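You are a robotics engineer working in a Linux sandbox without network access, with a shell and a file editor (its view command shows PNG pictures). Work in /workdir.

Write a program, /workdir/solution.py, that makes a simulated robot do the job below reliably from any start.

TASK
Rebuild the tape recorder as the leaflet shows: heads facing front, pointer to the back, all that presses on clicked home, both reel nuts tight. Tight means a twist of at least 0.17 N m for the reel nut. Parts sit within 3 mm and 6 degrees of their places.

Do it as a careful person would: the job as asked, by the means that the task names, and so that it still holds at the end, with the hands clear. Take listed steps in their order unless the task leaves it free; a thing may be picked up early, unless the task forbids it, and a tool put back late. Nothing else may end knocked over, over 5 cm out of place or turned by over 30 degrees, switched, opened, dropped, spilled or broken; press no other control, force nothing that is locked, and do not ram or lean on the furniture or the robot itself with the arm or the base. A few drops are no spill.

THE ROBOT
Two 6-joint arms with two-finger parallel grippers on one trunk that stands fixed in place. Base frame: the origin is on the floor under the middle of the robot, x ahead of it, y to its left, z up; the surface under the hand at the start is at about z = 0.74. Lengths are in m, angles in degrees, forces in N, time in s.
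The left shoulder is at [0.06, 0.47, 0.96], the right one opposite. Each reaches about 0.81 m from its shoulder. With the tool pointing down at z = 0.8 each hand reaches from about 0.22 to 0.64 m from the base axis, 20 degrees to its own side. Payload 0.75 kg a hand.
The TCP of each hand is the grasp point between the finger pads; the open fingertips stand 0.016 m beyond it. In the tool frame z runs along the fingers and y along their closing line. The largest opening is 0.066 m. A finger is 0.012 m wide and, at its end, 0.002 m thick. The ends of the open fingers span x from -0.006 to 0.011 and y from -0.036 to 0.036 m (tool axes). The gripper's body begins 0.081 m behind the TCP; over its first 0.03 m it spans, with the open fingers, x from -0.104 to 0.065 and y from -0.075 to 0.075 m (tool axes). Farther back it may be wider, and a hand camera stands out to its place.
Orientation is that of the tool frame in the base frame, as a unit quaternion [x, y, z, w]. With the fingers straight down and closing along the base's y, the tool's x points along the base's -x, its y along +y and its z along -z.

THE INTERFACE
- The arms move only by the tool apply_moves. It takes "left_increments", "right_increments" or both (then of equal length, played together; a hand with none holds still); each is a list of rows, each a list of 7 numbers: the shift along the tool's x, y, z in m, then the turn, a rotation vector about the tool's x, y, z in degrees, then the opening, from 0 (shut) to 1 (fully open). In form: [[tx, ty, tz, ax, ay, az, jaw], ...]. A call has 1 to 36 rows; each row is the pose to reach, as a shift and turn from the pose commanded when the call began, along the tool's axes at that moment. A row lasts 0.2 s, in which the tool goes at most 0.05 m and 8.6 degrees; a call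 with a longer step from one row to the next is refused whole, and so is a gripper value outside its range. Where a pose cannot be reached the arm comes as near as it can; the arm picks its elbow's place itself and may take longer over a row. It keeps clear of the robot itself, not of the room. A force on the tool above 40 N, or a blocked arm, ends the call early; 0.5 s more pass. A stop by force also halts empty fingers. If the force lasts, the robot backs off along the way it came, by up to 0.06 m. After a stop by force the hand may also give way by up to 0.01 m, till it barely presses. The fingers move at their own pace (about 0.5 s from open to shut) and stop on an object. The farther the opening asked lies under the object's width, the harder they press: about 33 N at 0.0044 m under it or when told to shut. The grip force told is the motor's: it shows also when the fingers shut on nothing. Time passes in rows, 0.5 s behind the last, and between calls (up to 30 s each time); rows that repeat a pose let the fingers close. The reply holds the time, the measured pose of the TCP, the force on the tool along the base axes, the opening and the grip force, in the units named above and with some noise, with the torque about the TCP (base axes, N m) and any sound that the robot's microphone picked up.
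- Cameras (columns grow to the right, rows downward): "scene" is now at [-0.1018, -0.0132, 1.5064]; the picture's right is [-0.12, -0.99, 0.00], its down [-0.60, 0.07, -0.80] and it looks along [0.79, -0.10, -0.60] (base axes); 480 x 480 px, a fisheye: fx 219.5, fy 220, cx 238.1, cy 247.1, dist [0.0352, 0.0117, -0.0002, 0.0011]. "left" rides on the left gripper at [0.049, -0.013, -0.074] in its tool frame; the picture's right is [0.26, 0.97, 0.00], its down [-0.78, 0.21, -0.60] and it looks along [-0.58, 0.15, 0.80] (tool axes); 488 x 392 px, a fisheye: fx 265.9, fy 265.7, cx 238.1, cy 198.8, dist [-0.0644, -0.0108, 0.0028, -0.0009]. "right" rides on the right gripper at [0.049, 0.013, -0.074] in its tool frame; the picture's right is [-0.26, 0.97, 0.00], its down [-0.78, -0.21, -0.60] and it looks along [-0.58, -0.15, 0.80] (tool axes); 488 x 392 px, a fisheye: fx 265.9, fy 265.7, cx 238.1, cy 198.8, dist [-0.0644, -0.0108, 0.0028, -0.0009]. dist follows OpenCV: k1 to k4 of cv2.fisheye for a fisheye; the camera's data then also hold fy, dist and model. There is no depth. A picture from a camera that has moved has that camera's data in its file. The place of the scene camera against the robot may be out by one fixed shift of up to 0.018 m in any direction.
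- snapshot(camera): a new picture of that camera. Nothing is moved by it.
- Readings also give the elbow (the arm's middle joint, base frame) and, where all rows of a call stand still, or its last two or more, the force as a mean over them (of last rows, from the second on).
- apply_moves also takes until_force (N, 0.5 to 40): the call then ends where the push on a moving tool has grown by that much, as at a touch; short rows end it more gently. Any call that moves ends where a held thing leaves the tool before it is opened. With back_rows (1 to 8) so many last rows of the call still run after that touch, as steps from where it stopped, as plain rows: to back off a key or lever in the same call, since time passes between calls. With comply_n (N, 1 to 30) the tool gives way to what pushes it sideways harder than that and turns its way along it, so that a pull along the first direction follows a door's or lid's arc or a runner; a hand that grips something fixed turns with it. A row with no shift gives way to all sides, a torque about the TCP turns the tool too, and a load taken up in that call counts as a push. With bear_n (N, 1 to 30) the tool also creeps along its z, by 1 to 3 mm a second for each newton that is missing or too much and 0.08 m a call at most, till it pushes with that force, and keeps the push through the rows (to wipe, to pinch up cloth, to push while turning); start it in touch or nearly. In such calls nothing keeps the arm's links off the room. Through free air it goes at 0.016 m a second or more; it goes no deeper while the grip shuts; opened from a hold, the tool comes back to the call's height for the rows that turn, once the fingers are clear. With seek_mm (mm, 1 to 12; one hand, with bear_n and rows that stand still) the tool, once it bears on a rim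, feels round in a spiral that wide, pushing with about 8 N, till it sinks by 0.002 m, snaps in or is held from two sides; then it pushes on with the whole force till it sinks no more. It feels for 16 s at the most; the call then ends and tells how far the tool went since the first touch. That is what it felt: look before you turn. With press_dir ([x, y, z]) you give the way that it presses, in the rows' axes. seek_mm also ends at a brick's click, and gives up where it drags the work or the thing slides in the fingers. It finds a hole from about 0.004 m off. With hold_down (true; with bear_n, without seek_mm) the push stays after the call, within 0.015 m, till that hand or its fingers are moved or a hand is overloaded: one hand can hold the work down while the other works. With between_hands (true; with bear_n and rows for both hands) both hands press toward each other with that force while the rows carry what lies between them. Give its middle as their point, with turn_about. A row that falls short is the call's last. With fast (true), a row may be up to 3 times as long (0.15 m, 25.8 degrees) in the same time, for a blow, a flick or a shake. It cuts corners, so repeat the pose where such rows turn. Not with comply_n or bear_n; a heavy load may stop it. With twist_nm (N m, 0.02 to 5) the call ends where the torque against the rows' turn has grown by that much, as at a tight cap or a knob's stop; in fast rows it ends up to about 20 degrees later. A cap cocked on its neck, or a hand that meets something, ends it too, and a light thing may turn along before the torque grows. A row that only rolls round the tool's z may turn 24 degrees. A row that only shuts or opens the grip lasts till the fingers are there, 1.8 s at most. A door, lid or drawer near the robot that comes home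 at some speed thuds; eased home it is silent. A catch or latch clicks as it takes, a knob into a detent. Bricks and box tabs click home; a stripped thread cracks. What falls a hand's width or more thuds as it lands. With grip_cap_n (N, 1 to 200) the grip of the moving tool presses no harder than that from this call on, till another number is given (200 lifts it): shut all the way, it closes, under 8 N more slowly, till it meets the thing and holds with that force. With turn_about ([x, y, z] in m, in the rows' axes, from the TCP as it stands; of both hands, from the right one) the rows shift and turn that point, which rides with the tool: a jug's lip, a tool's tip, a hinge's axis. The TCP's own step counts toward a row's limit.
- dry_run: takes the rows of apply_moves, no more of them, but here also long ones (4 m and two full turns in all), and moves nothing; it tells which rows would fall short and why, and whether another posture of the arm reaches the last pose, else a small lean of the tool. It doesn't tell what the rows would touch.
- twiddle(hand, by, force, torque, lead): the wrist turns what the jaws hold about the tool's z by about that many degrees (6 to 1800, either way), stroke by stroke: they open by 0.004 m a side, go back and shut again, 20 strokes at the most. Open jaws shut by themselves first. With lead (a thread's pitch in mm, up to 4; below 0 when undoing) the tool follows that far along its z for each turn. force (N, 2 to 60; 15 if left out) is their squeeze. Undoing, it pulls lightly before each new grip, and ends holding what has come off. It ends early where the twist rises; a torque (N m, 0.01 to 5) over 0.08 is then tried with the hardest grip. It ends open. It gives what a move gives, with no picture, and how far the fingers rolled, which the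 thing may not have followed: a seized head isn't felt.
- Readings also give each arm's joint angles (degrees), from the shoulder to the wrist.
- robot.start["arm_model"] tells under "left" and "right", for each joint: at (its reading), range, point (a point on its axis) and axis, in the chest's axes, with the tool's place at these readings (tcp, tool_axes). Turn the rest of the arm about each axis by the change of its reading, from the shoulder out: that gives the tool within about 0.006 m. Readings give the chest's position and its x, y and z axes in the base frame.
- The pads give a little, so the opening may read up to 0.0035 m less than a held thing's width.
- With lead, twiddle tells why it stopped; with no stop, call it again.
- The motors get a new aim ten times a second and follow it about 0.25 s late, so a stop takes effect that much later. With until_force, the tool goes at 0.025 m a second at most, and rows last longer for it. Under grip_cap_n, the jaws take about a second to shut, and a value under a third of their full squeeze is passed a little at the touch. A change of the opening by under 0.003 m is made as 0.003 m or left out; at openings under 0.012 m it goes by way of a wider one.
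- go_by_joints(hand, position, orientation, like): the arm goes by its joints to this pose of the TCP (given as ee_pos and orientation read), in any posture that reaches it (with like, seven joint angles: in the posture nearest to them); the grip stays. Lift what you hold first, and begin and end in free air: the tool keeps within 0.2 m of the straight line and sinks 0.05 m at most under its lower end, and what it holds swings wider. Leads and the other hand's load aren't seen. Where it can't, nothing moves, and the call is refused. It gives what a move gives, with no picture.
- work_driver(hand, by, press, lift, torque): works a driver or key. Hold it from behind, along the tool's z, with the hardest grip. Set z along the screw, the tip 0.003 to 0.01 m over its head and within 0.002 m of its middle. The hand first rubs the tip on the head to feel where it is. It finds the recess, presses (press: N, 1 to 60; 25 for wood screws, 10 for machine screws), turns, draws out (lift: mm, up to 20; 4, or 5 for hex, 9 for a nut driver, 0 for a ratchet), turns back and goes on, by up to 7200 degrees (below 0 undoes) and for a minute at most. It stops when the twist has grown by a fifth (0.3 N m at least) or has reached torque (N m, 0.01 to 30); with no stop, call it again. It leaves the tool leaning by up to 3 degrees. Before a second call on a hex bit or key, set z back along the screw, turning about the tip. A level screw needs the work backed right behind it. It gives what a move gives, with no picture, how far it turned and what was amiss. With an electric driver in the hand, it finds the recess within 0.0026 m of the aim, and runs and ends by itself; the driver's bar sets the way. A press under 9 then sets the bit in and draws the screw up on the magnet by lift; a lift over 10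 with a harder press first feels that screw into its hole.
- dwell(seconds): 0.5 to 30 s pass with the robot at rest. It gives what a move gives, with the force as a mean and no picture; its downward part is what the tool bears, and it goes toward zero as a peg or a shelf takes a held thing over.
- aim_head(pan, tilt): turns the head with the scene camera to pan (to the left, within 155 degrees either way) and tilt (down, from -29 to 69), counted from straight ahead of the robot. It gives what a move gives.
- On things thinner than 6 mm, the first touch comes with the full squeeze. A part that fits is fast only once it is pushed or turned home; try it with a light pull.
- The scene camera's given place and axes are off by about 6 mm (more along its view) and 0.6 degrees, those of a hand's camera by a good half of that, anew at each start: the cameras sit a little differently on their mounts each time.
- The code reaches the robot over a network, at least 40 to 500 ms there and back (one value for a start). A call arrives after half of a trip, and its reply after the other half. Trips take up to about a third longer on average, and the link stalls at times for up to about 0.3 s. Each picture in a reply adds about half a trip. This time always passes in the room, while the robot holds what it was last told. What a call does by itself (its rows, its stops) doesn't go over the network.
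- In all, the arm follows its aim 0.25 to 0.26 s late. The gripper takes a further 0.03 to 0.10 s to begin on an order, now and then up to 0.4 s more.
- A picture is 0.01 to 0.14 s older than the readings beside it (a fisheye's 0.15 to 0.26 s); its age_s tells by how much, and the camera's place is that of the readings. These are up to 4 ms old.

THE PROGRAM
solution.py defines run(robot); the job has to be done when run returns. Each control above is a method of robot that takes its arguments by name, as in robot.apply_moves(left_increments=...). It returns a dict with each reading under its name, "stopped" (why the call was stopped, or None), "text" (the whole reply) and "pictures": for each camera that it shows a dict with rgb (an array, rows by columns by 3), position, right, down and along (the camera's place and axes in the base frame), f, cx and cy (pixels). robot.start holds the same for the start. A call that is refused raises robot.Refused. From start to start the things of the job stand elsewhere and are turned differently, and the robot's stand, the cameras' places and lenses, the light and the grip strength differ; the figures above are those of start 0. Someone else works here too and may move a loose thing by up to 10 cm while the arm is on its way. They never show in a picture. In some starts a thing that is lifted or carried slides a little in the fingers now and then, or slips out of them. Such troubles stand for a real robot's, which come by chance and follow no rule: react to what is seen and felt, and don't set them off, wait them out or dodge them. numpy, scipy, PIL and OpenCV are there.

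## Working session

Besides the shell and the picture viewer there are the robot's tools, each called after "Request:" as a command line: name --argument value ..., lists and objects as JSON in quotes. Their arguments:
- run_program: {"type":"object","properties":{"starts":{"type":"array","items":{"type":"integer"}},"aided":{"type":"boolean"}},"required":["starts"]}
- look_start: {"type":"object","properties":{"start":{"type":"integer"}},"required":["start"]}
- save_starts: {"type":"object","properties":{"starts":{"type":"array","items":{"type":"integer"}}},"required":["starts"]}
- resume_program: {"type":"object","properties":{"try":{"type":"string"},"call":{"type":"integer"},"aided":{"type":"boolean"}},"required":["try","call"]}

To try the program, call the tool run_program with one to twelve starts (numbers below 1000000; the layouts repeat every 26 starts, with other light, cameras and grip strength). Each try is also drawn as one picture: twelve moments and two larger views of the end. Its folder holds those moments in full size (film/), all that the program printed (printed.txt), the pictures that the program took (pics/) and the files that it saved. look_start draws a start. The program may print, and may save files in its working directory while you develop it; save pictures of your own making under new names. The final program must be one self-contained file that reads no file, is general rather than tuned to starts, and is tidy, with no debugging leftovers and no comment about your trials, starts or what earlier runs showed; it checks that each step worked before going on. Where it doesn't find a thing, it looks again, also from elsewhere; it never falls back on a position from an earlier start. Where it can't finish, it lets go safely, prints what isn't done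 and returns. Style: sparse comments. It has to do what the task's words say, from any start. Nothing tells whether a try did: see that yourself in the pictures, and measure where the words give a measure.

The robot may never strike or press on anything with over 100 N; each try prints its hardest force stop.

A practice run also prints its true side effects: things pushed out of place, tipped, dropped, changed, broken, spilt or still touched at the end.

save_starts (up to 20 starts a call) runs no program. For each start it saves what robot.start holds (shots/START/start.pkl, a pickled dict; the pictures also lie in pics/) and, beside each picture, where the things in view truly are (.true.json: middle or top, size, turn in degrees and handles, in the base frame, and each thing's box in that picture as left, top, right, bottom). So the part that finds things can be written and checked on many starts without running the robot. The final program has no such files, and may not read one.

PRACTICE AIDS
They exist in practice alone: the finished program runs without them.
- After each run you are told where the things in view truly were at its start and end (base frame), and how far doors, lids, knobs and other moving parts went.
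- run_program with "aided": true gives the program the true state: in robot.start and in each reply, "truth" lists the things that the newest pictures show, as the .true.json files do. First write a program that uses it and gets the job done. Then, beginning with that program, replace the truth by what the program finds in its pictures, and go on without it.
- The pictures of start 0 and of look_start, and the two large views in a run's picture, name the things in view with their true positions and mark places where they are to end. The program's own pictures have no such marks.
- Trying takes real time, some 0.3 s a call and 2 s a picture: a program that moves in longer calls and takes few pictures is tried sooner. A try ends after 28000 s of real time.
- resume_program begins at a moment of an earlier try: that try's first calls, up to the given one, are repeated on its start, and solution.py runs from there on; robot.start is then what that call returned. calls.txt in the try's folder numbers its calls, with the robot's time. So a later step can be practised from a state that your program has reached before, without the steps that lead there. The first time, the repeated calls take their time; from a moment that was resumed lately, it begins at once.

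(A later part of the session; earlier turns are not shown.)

```bash
cd /workdir && ls && cat build.sh && wc -l src/*.py exp/*.py && cat exp/full.py
```

```text
a1.py
a2.py
ba.py
bodyrows.pkl
build.sh
cal_d.py
cal_d2.py
cal_d3.py
cal_f.py
cal_p.py
cal_p2.py
cal_p3.py
cam0.py
cases
deck.pkl
deck2.pkl
deck3.pkl
ds.pkl
ds.py
e10.py
e11.py
e12.py
ed.py
exp
fake.py
fake2.py
feat.pkl
finger.pkl
found.pkl
kb.py
kin0.py
knobs.pkl
layouts.pkl
leaf.pkl
lib.py
locs.pkl
mkcases.py
mkloc.py
mont.py
o1.txt
o2.txt
parts.pkl
pics
rid.sh
rsv.sh
runs
servo_data.py
shots
solution.py
src
src_ctx10
src_ctx5
src_ctx6
src_ctx7
src_ctx8
src_ctx9
src_v1
st1.pkl
st2.pkl
start0
t1.py
t_body.py
t_bs.py
t_cam.py
t_cap.py
t_case.py
t_cover.py
t_far.py
t_feat.py
t_feat2.py
t_heard.py
t_id.py
t_kn.py
t_knob.py
t_knob2.py
t_knob3.py
t_knob4.py
t_knob5.py
t_knob6.py
t_kp.py
t_kp2.py
t_lay.py
t_leaf.py
t_loc.py
t_loc2.py
t_loc3.py
t_loc4.py
t_loc5.py
t_log.py
t_near.py
t_p2.py
t_paint.py
t_plan.py
t_q.py
t_rake0.py
t_rake1.py
t_reach.py
t_relax.py
t_show.py
t_slip.py
t_st.py
t_st2.py
t_sv.py
t_tilt.py
t_tr.py
t_tr2.py
t_v.py
util.py
v
#!/bin/bash
# usage: build.sh file...   (core modules are put first, the dev wrapper last)
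cd /workdir
cat src/geom.py src/solids.py src/models.py src/arm.py src/locate.py src/plan.py src/detect.py src/grips.py src/cell.py src/work.py src/devtools.py src/devwork.py "$@" src/dev.py > solution.py
python -c "import ast;ast.parse(open('/workdir/solution.py').read())"
   248 src/arm.py
   201 src/cell.py
   472 src/detect.py
    69 src/dev.py
     7 src/devtools.py
    56 src/devwork.py
    64 src/geom.py
   217 src/grips.py
    85 src/locate.py
   132 src/models.py
   119 src/plan.py
   231 src/solids.py
   527 src/work.py
    29 exp/base.py
    22 exp/base2.py
   131 exp/common.py
    34 exp/e1.py
    31 exp/e2.py
    56 exp/e3.py
    34 exp/e4.py
    71 exp/e5.py
    68 exp/e6.py
    17 exp/e7.py
    65 exp/e8.py
    79 exp/e9.py
    17 exp/full.py
    16 exp/t1.py
  3098 total


def run(robot):
    global CELL
    CELL = cell = Fitter(robot)
    cell.survey()
    print('loose', len(cell.loose))
    cell.fetch()
    for step in STEPS:
        try:
            cell.do_step(*step)
        except Lost as e:
            print('LOST', e); print('LOST', e, file=_sys.__stdout__)
            cell.recover()
    cell.clear_off()
    DEV.keep(cell)
    print('END', cell.wanted, 't', cell.arms[0].reply['t'])
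```

```bash
cd /workdir && cat src/work.py
```

```text
# ---------------------------------------------------------------- picking and fitting

SEEN = 0.42
SUNK, SHORT = 3.4 * MM, 6 * MM


def spin_play(kind):
    """How far a part may be turned from where it is thought to be; no play where a turn cannot be seen."""
    return 0.02 if kind in ROUND and kind != 'knob' else 3


class Hold:
    """A part in a hand; `grip` is the tool's pose in the part's frame."""

    def __init__(self, arm, part, grip):
        self.arm, self.part, self.grip = arm, part, grip

    @property
    def T(self):
        return self.arm.tool @ inv(self.grip)

    @property
    def outline(self):
        return outline_of(self.part.kind, self.grip)

    def tool(self, frame, height=0.0, offset=(0, 0)):
        """The tool pose that has the part over a frame."""
        return shifted(frame, [*offset, height]) @ self.grip

    def offset(self, frame):
        return self.T[:3, 3] - frame[:3, 3]

    def refit(self, view, others):
        """See how the part sits in the fingers; it may have slid."""
        play = np.linalg.inv(spring((1.5, 0.2, 1.5), (0.5, 1.2, 0.7), self.arm.tool[:3, :3]))
        axis, lever = self.arm.tool[:3, 1], apply(self.T, MIDDLES[self.part.kind]) - apply(self.arm.tool, PAD)
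        swing = np.r_[np.cross(axis, lever), axis] * np.linalg.norm(lever) / 0.012 * DEG
        play += np.outer(swing, swing)
        if self.part.kind == 'knob':
            play[3:, 3:] += np.outer(self.T[:3, 2], self.T[:3, 2]) * (2.5 * DEG) ** 2
        T, share = track(view, self.part.kind, self.T, np.linalg.inv(play), others)
        tell_refit(self, [(share, T)])  #D
        if share > SEEN:
            self.grip = inv(T) @ self.arm.tool


class Feel:
    """Where a part will drop onto its post, judged by where it has landed: lower on the chamfer round its hole."""

    places = np.stack(np.meshgrid(*[np.linspace(-4, 4, 33)] * 2), -1).reshape(-1, 2) * MM
    chamfers, levels = np.array([0.8, 1.4, 2.0, 2.7, 3.4])[:, None] * MM, np.linspace(-6, 6, 41) * MM

    def __init__(self):
        self.landings, self.weights = np.zeros((0, 3)), np.zeros(0)

    def add(self, landing):
        self.landings, self.weights = np.vstack([self.landings, landing]), np.r_[self.weights, 1]

    def age(self, shift):
        """A new picture has moved the map; what was felt before it counts less."""
        self.landings, self.weights = self.landings + shift, self.weights * 0.6

    def judge(self):
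        """The best place to try next, and the level of the post's top."""
        def prior(d, spread):
            return -3 * np.log1p((d / spread) ** 2 / 4)
        odds = prior(np.linalg.norm(self.places, axis=1), 1.0 * MM) + prior(self.levels, 1.2 * MM)[:, None, None] + 0 * self.chamfers
        for landing, weight in zip(self.landings, self.weights):
            r = np.linalg.norm(self.places - landing[:2], axis=1)
            miss = landing[2] - self.levels[:, None, None] + 0.9 * np.maximum(self.chamfers - r, 0)
            odds += weight * np.log((np.exp(-0.5 * (miss / (0.35 * MM)) ** 2) + 0.03) * (1 - 0.9 * np.exp(-0.5 * (r / (0.5 * MM)) ** 2)))
        belief = np.exp(odds - odds.max())
        chance = ndimage.gaussian_filter(belief.sum((0, 1)).reshape(33, 33), 2.5, mode='constant')
        return self.places[chance.argmax()], np.average(self.levels, weights=belief.sum((1, 2)))


class Fitter(Cell):
    """Takes the parts to their seats."""

    def __init__(self, robot):
        super().__init__(robot)
        self.hold, self.dice = None, np.random.default_rng(0)

    def whim(self, troubles):
        """Random costs, so that a plan that has failed is not simply made again."""
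        return lambda shape: self.dice.random(shape) * 0.4 * troubles

    def surroundings(self, part):
        return [(BENCH, np.eye(4))] + self.things(part)

    def check_hold(self):
        """Look at the part in the fingers; gives how far that has moved the hand's known place."""
        hold, before = self.hold, self.hold.arm.tool
        hold.refit(self.look(hold.arm, hold), self.surroundings(hold.part))
        return apply(hold.arm.tool, PAD) - apply(before, PAD)

    def reach_round(self, arm, grasp, opening):
        """Lower the fingers round a part."""
        above = shifted(grasp, Z * 0.018)
        arm.go(above, jaw=min(opening / JAW, 1), rest=2)
        arm.settle(above, 0.0012, 2)
        arm.go(grasp, 0.008, free=False)
        if arm.miss(grasp) < 0.006:
            arm.settle(grasp, 0.0015, 2, free=False)
            arm.settle(grasp, 0.0025, 2, free=False)

    def take(self, arm, grasp, width, kind):
        tell(arm, 'at the grasp %s' % (gap(grasp, arm.tool)[:3] / MM))  #D
        if arm.miss(grasp) > 0.0045:
            raise Trouble('the fingers did not get round the %s' % kind)
        arm.grip(0)
        if not -0.005 < arm.opening - width < 0.003:
            tell(arm, 'shut')  #D
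            raise Trouble('the fingers did not get hold of the %s' % kind)

    def pick(self, part, arm, grasp, width, slack):
        grip, part.inspected = inv(part.T) @ grasp, False
        self.travel(arm, shifted(grasp, Z * 0.035))
        play, spin = 0.02 if part.level else 1.0, spin_play(part.kind) if abs(part.T[2, 2]) > 0.9 else 3
        T, share = track(self.look(arm), part.kind, part.T, spring((1.5, 1.5, 0.2 + 0.3 * play), (play, play, spin)), self.surroundings(part))
        tell_part('sighted %.2f %s' % (share, gap(part.T, T) / U6), part.kind, T)  #D
        if share < SEEN:
            raise Trouble('the %s is not where it was' % part.kind)
        part.put(T)
        grasp = T @ grip
        self.reach_round(arm, grasp, width + slack)
        self.take(arm, grasp, width, part.kind)
        arm.width = arm.opening
        d = gap(pose(PAD), inv(grasp) @ arm.tool @ pose(PAD)) * [1, 0, 1, 0, 1, 0]
        self.hold = Hold(arm, part, grip @ nudged(pose(PAD), d) @ pose(-PAD))
        arm.go(shifted(arm.tool, Z * 0.016), 0.006, free=False, rest=0)
        self.rise(arm, 0.016)
        self.check_hold()

    def rise(self, arm, height, **options):
        path = arm.line(shifted(arm.tool, Z * height), 0.01)
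        path = path[path[:, 2] > JOINT_LOW[2] - 2 * DEG]
        if len(path):
            arm.follow(path, **options)

    def withdraw(self, arm):
        """Open the fingers a little and draw them straight up."""
        arm.follow([arm.q], free=False)
        if arm.jaw == 0:
            arm.grip(arm.opening + DROP_GAP)
        arm.go(shifted(arm.tool, Z * 0.02), 0.007, free=False, rest=0)
        self.rise(arm, 0.015)

    def let_go(self):
        hold, self.hold = self.hold, None
        hold.part.put(hold.T)
        hold.arm.width = 0.0
        self.withdraw(hold.arm)

    def set_down(self, frame):
        hold, arm = self.hold, self.hold.arm
        self.travel(arm, hold.tool(frame, 0.02), hold)
        self.check_hold()
        arm.settle(hold.tool(frame, 0.007), 0.0015, 3)
        for depth in (0.001, 0.003):
            if hold.offset(frame)[2] > 0.001:
                arm.go(hold.tool(frame, -depth), 0.004, free=False, rest=2)
        tell(arm, 'set down %s' % (hold.offset(frame) / MM))  #D
        if np.linalg.norm(hold.offset(frame)) > 0.007:
            raise Trouble('the %s does not come down on the bench' % hold.part.kind)
        self.let_go()

    def dip(self, top, aim, level):
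        """Lower the held part onto the top of its post at one place; gives where it lands."""
        hold, arm = self.hold, self.hold.arm
        high, low = max(level, 0) + 0.003, min(level, 0) - 0.0055
        way = [(high, hold.offset(top)[:2]), (high, aim)] + [(z, aim) for z in high + (low - high) * np.array([0.06, 0.24, 0.47, 0.7, 1])]
        arm.follow(arm.through([hold.tool(top, z, p) for z, p in way]), free=False)
        tell(arm, 'peck %s aim %s level %.1f landed %s' % (hold.part.kind, aim / MM, level / MM, hold.offset(top) / MM))  #D
        return hold.offset(top)

    def peck(self, top, feel, wobble):
        """Dip the part here and there, turned a little this way and that, until it sinks onto its post."""
        hold, lag = self.hold, np.zeros(2)
        for _ in range(9):
            (aim, level), turned = feel.judge(), top @ pose(R=about_z(self.dice.normal() * wobble))
            landed = self.dip(turned, aim - lag, level)
            if -SUNK < landed[2] - level < -0.0014:
                hold.arm.go(hold.tool(turned, level - 0.008, landed[:2]), 0.003, push=-Z * 4, free=False)
                landed = hold.offset(top)
                tell(hold.arm, '  deeper %s' % (landed / MM))  #D
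            if landed[2] < level - SUNK:
                return True
            feel.add(landed)
            lag += 0.3 * (landed[:2] - aim)
        return False

    def push(self, arm, goal, forces):
        """Push down ever harder until something clicks or the hand slides off."""
        for force in forces:
            astray = np.linalg.norm(gap(goal, arm.tool)[:2]) > 0.004
            if arm.clicked or astray or not arm.go(goal, push=-Z * force, free=False, rest=2):
                break
            tell(arm, 'push %d %s' % (force, gap(goal, arm.tool)[:3] / MM))  #D

    def sink(self, frame, entry, clicks, feel):
        """Take a part that has found its post down to its seat; tells whether it is far enough on to be let go."""
        hold, arm = self.hold, self.hold.arm
        axis, level = hold.offset(frame)[:2], feel.judge()[1]
        arm.go(hold.tool(frame, min(level, 0) - 0.001, axis), 0.005, free=False)
        tell(arm, 'down %s' % (hold.offset(frame) / MM))  #D
        keyed_out = hold.part.kind == 'knob' and hold.offset(frame)[2] - level > 0.0035
        if clicks and not keyed_out:
            self.push(arm, hold.tool(frame, min(level, 0) - 0.002, axis), (8, 13, 18))
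        for _ in range(6 * (entry > 0.02)):
            height = hold.offset(frame)[2]
            if not 0.0025 < height - level < entry - 0.006:
                break
            aside = axis + self.dice.normal(size=2) * 0.0008
            way = [(height + 0.002, axis), (height + 0.002, aside)] + [(z, aside) for z in np.linspace(height, max(height - 0.008, -0.003), 3)]
            arm.follow(arm.through([hold.tool(frame, z, p) for z, p in way]), free=False)
            tell(arm, 'wiggle %s' % (hold.offset(frame) / MM))  #D
        if arm.clicked:
            return True
        if clicks:
            feel.age(self.check_hold())
            level = feel.judge()[1]
        feel.add(hold.offset(frame) - Z * entry)
        if hold.offset(frame)[2] - level > min(entry - SUNK, max(0.003, entry - 0.01)):
            return False
        if entry < SHORT:
            self.check_hold()
            tell(arm, 'seen %s' % (hold.offset(frame) / MM))  #D
        return entry > SHORT or np.linalg.norm(hold.offset(frame)[:2]) < 0.0026

    def engage(self, frame, entry, clicks):
        """Bring the held part from above its post down onto it."""
        hold, arm, feel, top = self.hold, self.hold.arm, Feel(), shifted(frame, Z * entry)
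        for attempt in range(4):
            feel.age(self.check_hold())
            tell_part('over', hold.part.kind, hold.T)  #D
            arm.settle(hold.tool(top, 0.004), 0.001, 3)
            sunk = False
            if entry < SHORT:
                # So short a drop can only be told from the level of the top, felt beside the hole.
                landed = self.dip(top, 0.004 * arm.tool[:2, 1], 0.0)
                sunk = landed[2] < -SUNK
                if not sunk:
                    feel.add(landed)
            if (sunk or self.peck(top, feel, attempt * 0.0005 / RADII[hold.part.kind])) and self.sink(frame, entry, clicks, feel):
                return
            arm.go(hold.tool(top, 0.008, hold.offset(top)[:2]), 0.005, free=False)
            if hold.offset(top)[2] < -0.002:
                tell(arm, 'CAUGHT %s' % (hold.offset(top) / MM))  #D
                return
            arm.settle(hold.tool(top, 0.012), 0.001, 3)
        raise Trouble('the %s does not go onto its post' % hold.part.kind)

    def start_thread(self, frame):
        """Give the nut a first turn, so that it stays on when the fingers open."""
        hold, arm = self.hold, self.hold.arm
        tools = np.array([hold.tool(frame @ pose(R=about_z(-a * DEG)), -0.001, hold.offset(frame)[:2]) for a in range(6, 31, 6)])
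        tools = tools[:np.cumprod(arm.reaches(tools, 2 * DEG)).sum()]
        if len(tools):
            arm.follow(arm.through(tools), free=False, push=-Z * 2)
        tell(arm, 'started %d %s' % (len(tools), hold.offset(frame) / MM))  #D

    def thumb(self, part, forces, opening=0.0):
        """Press a part down with the fingertips; gives the arm that did it."""
        top = apply(part.T, MIDDLES[part.kind] * [1, 1, 2])
        tips = [4.3 * MM, 0, 0.016] - np.outer(np.sign(FACINGS[:, 2, 0].round(2)) * 4.9 * MM, X)
        tools, relief = touching(top, tips), self.relief()
        lean = (np.arccos(-tools[:, 2, 2].clip(-1, 1)) / (35 * DEG)) ** 2
        cost = np.array([posture_cost(arm, tools) + room_cost(relief, raised(tools, 0.001), opening) + lean + 0.5 * arm.parked
                         + 0.3 * np.nan_to_num(np.abs(arm.joints(tools) - arm.q)).max(1) for arm in self.arms])
        if not np.isfinite(cost.min()):
            raise Trouble('no hand can press on the %s' % part.kind)
        a, k = np.unravel_index(cost.argmin(), cost.shape)
        arm, tool = self.arms[a], tools[k]
        self.travel(arm, shifted(tool, Z * 0.025))
        self.look(arm)
        arm.clicked = False
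        arm.go(shifted(tool, Z * 0.02), jaw=opening / JAW, rest=3)
        arm.settle(shifted(tool, Z * 0.005), 0.001, 3)
        self.push(arm, tool, forces)
        arm.follow([arm.q], free=False)
        self.rise(arm, 0.03, free=False)
        return arm

    def height_on(self, arm, part, frame, entry):
        """How high above its seat a part is seen on its post."""
        arm.grip(JAW)
        view, taken = self.look(arm), []
        for _ in range(4):
            if view:
                play = spring((1.2, 1.2, 1.2), (0.6, 0.6, spin_play(part.kind)))
                fits = [track(view, part.kind, shifted(frame, Z * h), play, self.surroundings(part)) for h in np.arange(0, entry - 0.002, 0.006)]
                shares = [share - 0.02 * bool(i) - (np.linalg.norm(gap(frame, T)[:2]) > 0.003) for i, (T, share) in enumerate(fits)]
                tell_part('on post %s %s' % (np.array(shares) * 100, gap(frame, fits[np.argmax(shares)][0]) / U6), part.kind, fits[np.argmax(shares)][0])  #D
                if max(shares) > SEEN:
                    return gap(frame, fits[np.argmax(shares)][0])[2]
                taken.append(view)
            view = self.look_at(frame[:3, 3], 0.165, taken)
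        raise Trouble('the %s is not on its post' % part.kind)

    def mount(self, frame, entry, clicks):
        """Put the held part on its seat and make sure that it is home."""
        hold, arm, part = self.hold, self.hold.arm, self.hold.part
        self.travel(arm, hold.tool(frame, entry + 0.012), hold)
        arm.clicked = False
        try:
            self.engage(frame, entry, clicks)
            if part.kind == 'nut':
                self.start_thread(frame)
        except Slip as slip:
            print('Looking where it went: %s.' % slip)
        self.let_go()
        for presses in range(3):
            if clicks and arm.clicked:
                if part.kind in HEADS and not presses:
                    # A head may click while it still leans.
                    part.put(frame)
                    with suppress(Trouble):
                        self.thumb(part, (6, 17))
                break
            height = self.height_on(arm, part, frame, entry)
            part.put(shifted(frame, Z * height))
            if height < 0.003 and (presses == 2 or not clicks):
                break
            if presses == 2:
                part.inspected = True
                raise Trouble('the %s does not go home' % part.kind)
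            arm = self.thumb(part, (6, 14, 20, 25)) if clicks else self.thumb(part, (6,), min(RADII[part.kind], 0.024))
        part.put(frame)
        after_mount(self, arm, part)  #D

    def put_aside(self):
        """Leave the held part on a free spot, the way up that it is held or was found."""
        hold = self.hold
        kind, relief = hold.part.kind, self.relief(hold.part)
        ways = [(S @ T)[:3, :3] for T in (hold.T, hold.part.T) for S in spins(24)]
        spots = [p for p in free_spots(kind, relief, self.between) if p[2] < 0.001]
        frames = [resting(kind, R, p[2] / MM, p, Z) for p in spots for R in ways]
        frames = np.array([frame for frame in frames if has_room(kind, frame, relief)]).reshape(-1, 4, 4)
        cost = handling(hold.arm, raised(frames, 0.002), hold.grip[None], np.array([hold.arm.opening]), relief, DROP_GAP)[:, 0]
        if not np.isfinite(cost).any():
            raise Trouble('there is no place for the %s' % kind)
        self.set_down(frames[(cost - frames[:, 2, 2] + self.whim(2)(cost.shape)).argmin()])

    def recover(self):
        """Get the hands empty and off the work."""
        for _ in range(3):
            if self.hold and self.hold.arm.width:
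                with suppress(Trouble):
                    self.put_aside()
        if self.hold:
            hold, self.hold = self.hold, None
            relief = self.relief(hold.part)
            if hold.arm.width:
                with suppress(Trouble):
                    hold.arm.go(shifted(hold.arm.tool, -Z * relief.room(hold.arm.tool, hold.outline, 0)), 0.005, free=False)
            hold.arm.width = 0.0
            hold.part.put(pose([*hold.T[:2, 3], relief.height(hold.T[:3, 3], 0)]))
        relief = self.relief()
        for arm in self.arms:
            if arm.jaw == 0 or relief.room(arm.tool, HAND_POINTS, 1) < 0.01:
                with suppress(Trouble):
                    self.withdraw(arm)

    def fit(self, kind, seats, entry, clicks):
        """Bring one part of this kind to one of the seats; gives the part."""
        troubles = 0
        for move in range(16):
            place, whim = None, self.whim(max(troubles, move - 3))
            try:
                part = self.choose(kind)
                place = part.middle
                arm, grasp, release, width, final, slack = plan_move(self.arms, part, seats, self.relief(), self.between, whim)
                frame = release @ inv(grasp) @ part.T
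                self.pick(part, arm, grasp, width, slack)
                place = None
                if final:
                    self.mount(frame, entry * MM, clicks)
                    self.loose.remove(part)
                    self.fitted.append(part)
                    return part
                self.set_down(frame)
            except Trouble as trouble:
                print('Trying again: %s.' % trouble)
                troubles += 1
                self.letdowns += [] if place is None else [place]
                self.recover()
        raise Lost('the %s could not be fitted' % kind)

    def rake(self, part, goal):
        """Draw a part along the back of the deck with the cover that is in the hand."""
        hold, arm = self.hold, self.hold.arm
        cost, frames = best_raking(arm, hold.grip, part, goal, self.relief(part))
        print('   rake cost %.1f goal %.0f' % (cost, goal / MM), frames is not None and (describe(frames[0] @ hold.grip), describe(frames[-1] @ hold.grip)))  #D
        if not np.isfinite(cost):
            raise Trouble('the cover does not reach behind the deck')
        self.travel(arm, hold.tool(frames[0], 0.025), hold)
        self.check_hold()
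        arm.settle(hold.tool(frames[0], 0.012), 0.0015, 3)
        arm.go(hold.tool(frames[0], 0.002), 0.005)
        self.loose.remove(part)
        self.last_seen[part.kind] = part.middle
        for leg in np.array_split(frames[1:], int(abs(frames[-1, 1, 3] - frames[0, 1, 3]) / 0.07) + 1):
            self.check_hold()
            tell_part('raking', 'cover', hold.T); tell_part('  target', part.kind, part.T)  #D
            arm.follow(arm.through([hold.tool(frame) for frame in leg]))
            tell(arm, 'leg miss %s' % (gap(leg[-1], hold.T) / U6))  #D
        arm.go(shifted(arm.tool, Z * 0.03 - Y * arm.side * 0.006), 0.008)
        self.put_aside()
        line = np.linspace([0.16, goal, 0], part.middle, 3)
        self.take_stock(self.views(line, 0.2), line[:1])

    def bring_rake(self, part, whim):
        """Rake a part out, or first lay the cover where a suitable hand can take it by one end."""
        cover, relief = self.choose('cover'), self.relief(part)
        frames = np.concatenate([cover.T @ spins(2), layovers('cover', free_spots('cover', relief, self.between), relief)[0]])
        goals = [rake_goal(self.arms, part, arm.side, relief) for arm in self.arms]
        cost = np.array([handling(arm, frames, RAKE_GRIPS, np.full(len(RAKE_GRIPS), RAKE_WIDTH), relief, PICK_GAP) + after
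                         + [best_raking(arm, grip, part, goal, relief)[0] for grip in RAKE_GRIPS]
                         for arm, (goal, after) in zip(self.arms, goals)]) + whim((2, 1, len(RAKE_GRIPS)))
        cost[:, 2:] += 2 * REGRIP_COST
        print('   rake goals', goals, 'cost here', cost[:, :2].min(1).ravel(), 'elsewhere', cost[:, 2:].min(1).ravel())  #D
        if not np.isfinite(cost).any():
            raise Trouble('the %s cannot be raked out' % part.kind)
        a, k, g = np.unravel_index(cost.argmin(), cost.shape)
        if k < 2:
            cover.put(frames[k])
            self.pick(cover, self.arms[a], frames[k] @ RAKE_GRIPS[g], RAKE_WIDTH, PICK_GAP)
            return self.rake(part, goals[a][0])
        seats = frames[cost.min((0, 2)) < cost.min() + 0.7]
        arm, grasp, release, width, _, slack = plan_move(self.arms, cover, seats, self.relief(), self.between, whim)
        frame = release @ inv(grasp) @ cover.T
        self.pick(cover, arm, grasp, width, slack)
        self.set_down(frame)

    def fetch(self):
        """Get out what lies behind the deck beyond the reach of the fingers, while the cover is still loose."""
        troubles = 0
        for _ in range(16):
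            parts = [part for part in self.loose if part.kind != 'cover' and stranded(self.arms, part, self.relief(part))]
            if not parts or troubles > 5:
                return
            part = max(parts, key=lambda p: abs(p.middle[1]))
            print('===== fetch', part.kind, part.middle / MM, part.inspected); DEV.keep(self)  #D
            try:
                if part.inspected:
                    self.bring_rake(part, self.whim(troubles))
                else:
                    self.inspect(part)
            except Trouble as trouble:
                print('Trying again: %s.' % trouble)
                troubles += 1
                self.recover()

    def nut_height(self, arm, nut):
        """The height at which a nut is seen, or else believed to be."""
        T, share = track(self.look(arm), 'nut', nut.T, spring((0.7, 0.7, 1.0), (0.5, 0.5, 0.02)), self.surroundings(nut))
        tell_part('nut seen %.2f dz %.1f' % (share, (T[2, 3] - nut.T[2, 3]) / MM), 'nut', T)  #D
        return (T if share > SEEN else nut.T)[2, 3]

    def screw(self, nut, bottom, troubles):
        """Turn a nut down its thread, stroke by stroke, until it has resisted three times running."""
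        arm, grip, span = best_stroke(self.arms, nut.T, self.relief(), self.whim(troubles))
        width = HOLDS['nut'][0][2] * MM

        def tool(turned=0.0, height=0.0):
            return shifted(nut.T, Z * height) @ pose(R=about_z(-turned)) @ grip

        def swing(goal, height=0.0, **options):
            now = -gap(tool(), arm.tool)[5]
            angles = np.linspace(now, goal, int(abs(goal - now) / (7.5 * DEG)) + 2)[1:]
            return arm.follow(arm.through([tool(a, height) for a in angles]), **options)

        self.travel(arm, tool(0, 0.03))
        self.look(arm)
        self.reach_round(arm, tool(), width + 0.009)
        stops, total = 0, 0.0
        for stroke in range(1, int(22 * np.pi / span)):
            arm.settle(tool(), 0.002, 2)
            arm.settle(tool(), 0.003, 3)
            self.take(arm, tool(), width, 'nut')
            down = nut.T[2, 3] < bottom + 0.002
            if down and (stops > 2 or total > 17 * np.pi):
                swing(min(span, 35 * DEG), free=False)
                tell(arm, 'FIRM %s torque %s' % (gap(tool(), arm.tool) / U6, arm.torque * 100))  #D
                return self.withdraw(arm)
            if stops > 3:
                raise Trouble('the nut binds on its thread')
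            swing(span, -0.0005, free=False, twist_nm=0.2)
            stops, turned = (stops + 1) * bool(arm.reply['stopped']), -gap(tool(), arm.tool)[5]
            tell(arm, 'stroke %d turned %.0f off %s torque %s' % (stroke, turned / DEG, gap(tool(turned), arm.tool) / U6, arm.torque * 100))  #D
            total += turned
            arm.grip(width + 0.009)
            swing(0.0)
            height = nut.T[2, 3] - PITCH * turned / (2 * np.pi)
            if stops or stroke % 6 == 0:
                height += 0.5 * (self.nut_height(arm, nut) - height)
            nut.T[2, 3] = np.clip(height, bottom, bottom + THREAD)
        raise Trouble('the nut does not get tight')

    def tighten(self, nut):
        bottom = nut.T[2, 3] - THREAD
        for troubles in range(5):
            try:
                return self.screw(nut, bottom, troubles)
            except Trouble as trouble:
                print('Trying again: %s.' % trouble)
                self.recover()
        raise Lost('a nut could not be tightened')

    def do_step(self, kind, seats, entry, clicks):
        while seats:
            print('=====', kind); DEV.keep(self)  #D
            part = self.fit(kind, seats, entry, clicks)
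            seats = [seat for seat in seats if np.linalg.norm(seat[:2, 3] - part.T[:2, 3]) > 0.01]
            if kind == 'nut':
                self.tighten(part)
            self.wanted.remove(kind)

    def clear_off(self):
        if self.hold:
            self.recover()
        for arm in 2 * self.arms:
            with suppress(Trouble):
                self.park(arm)
```

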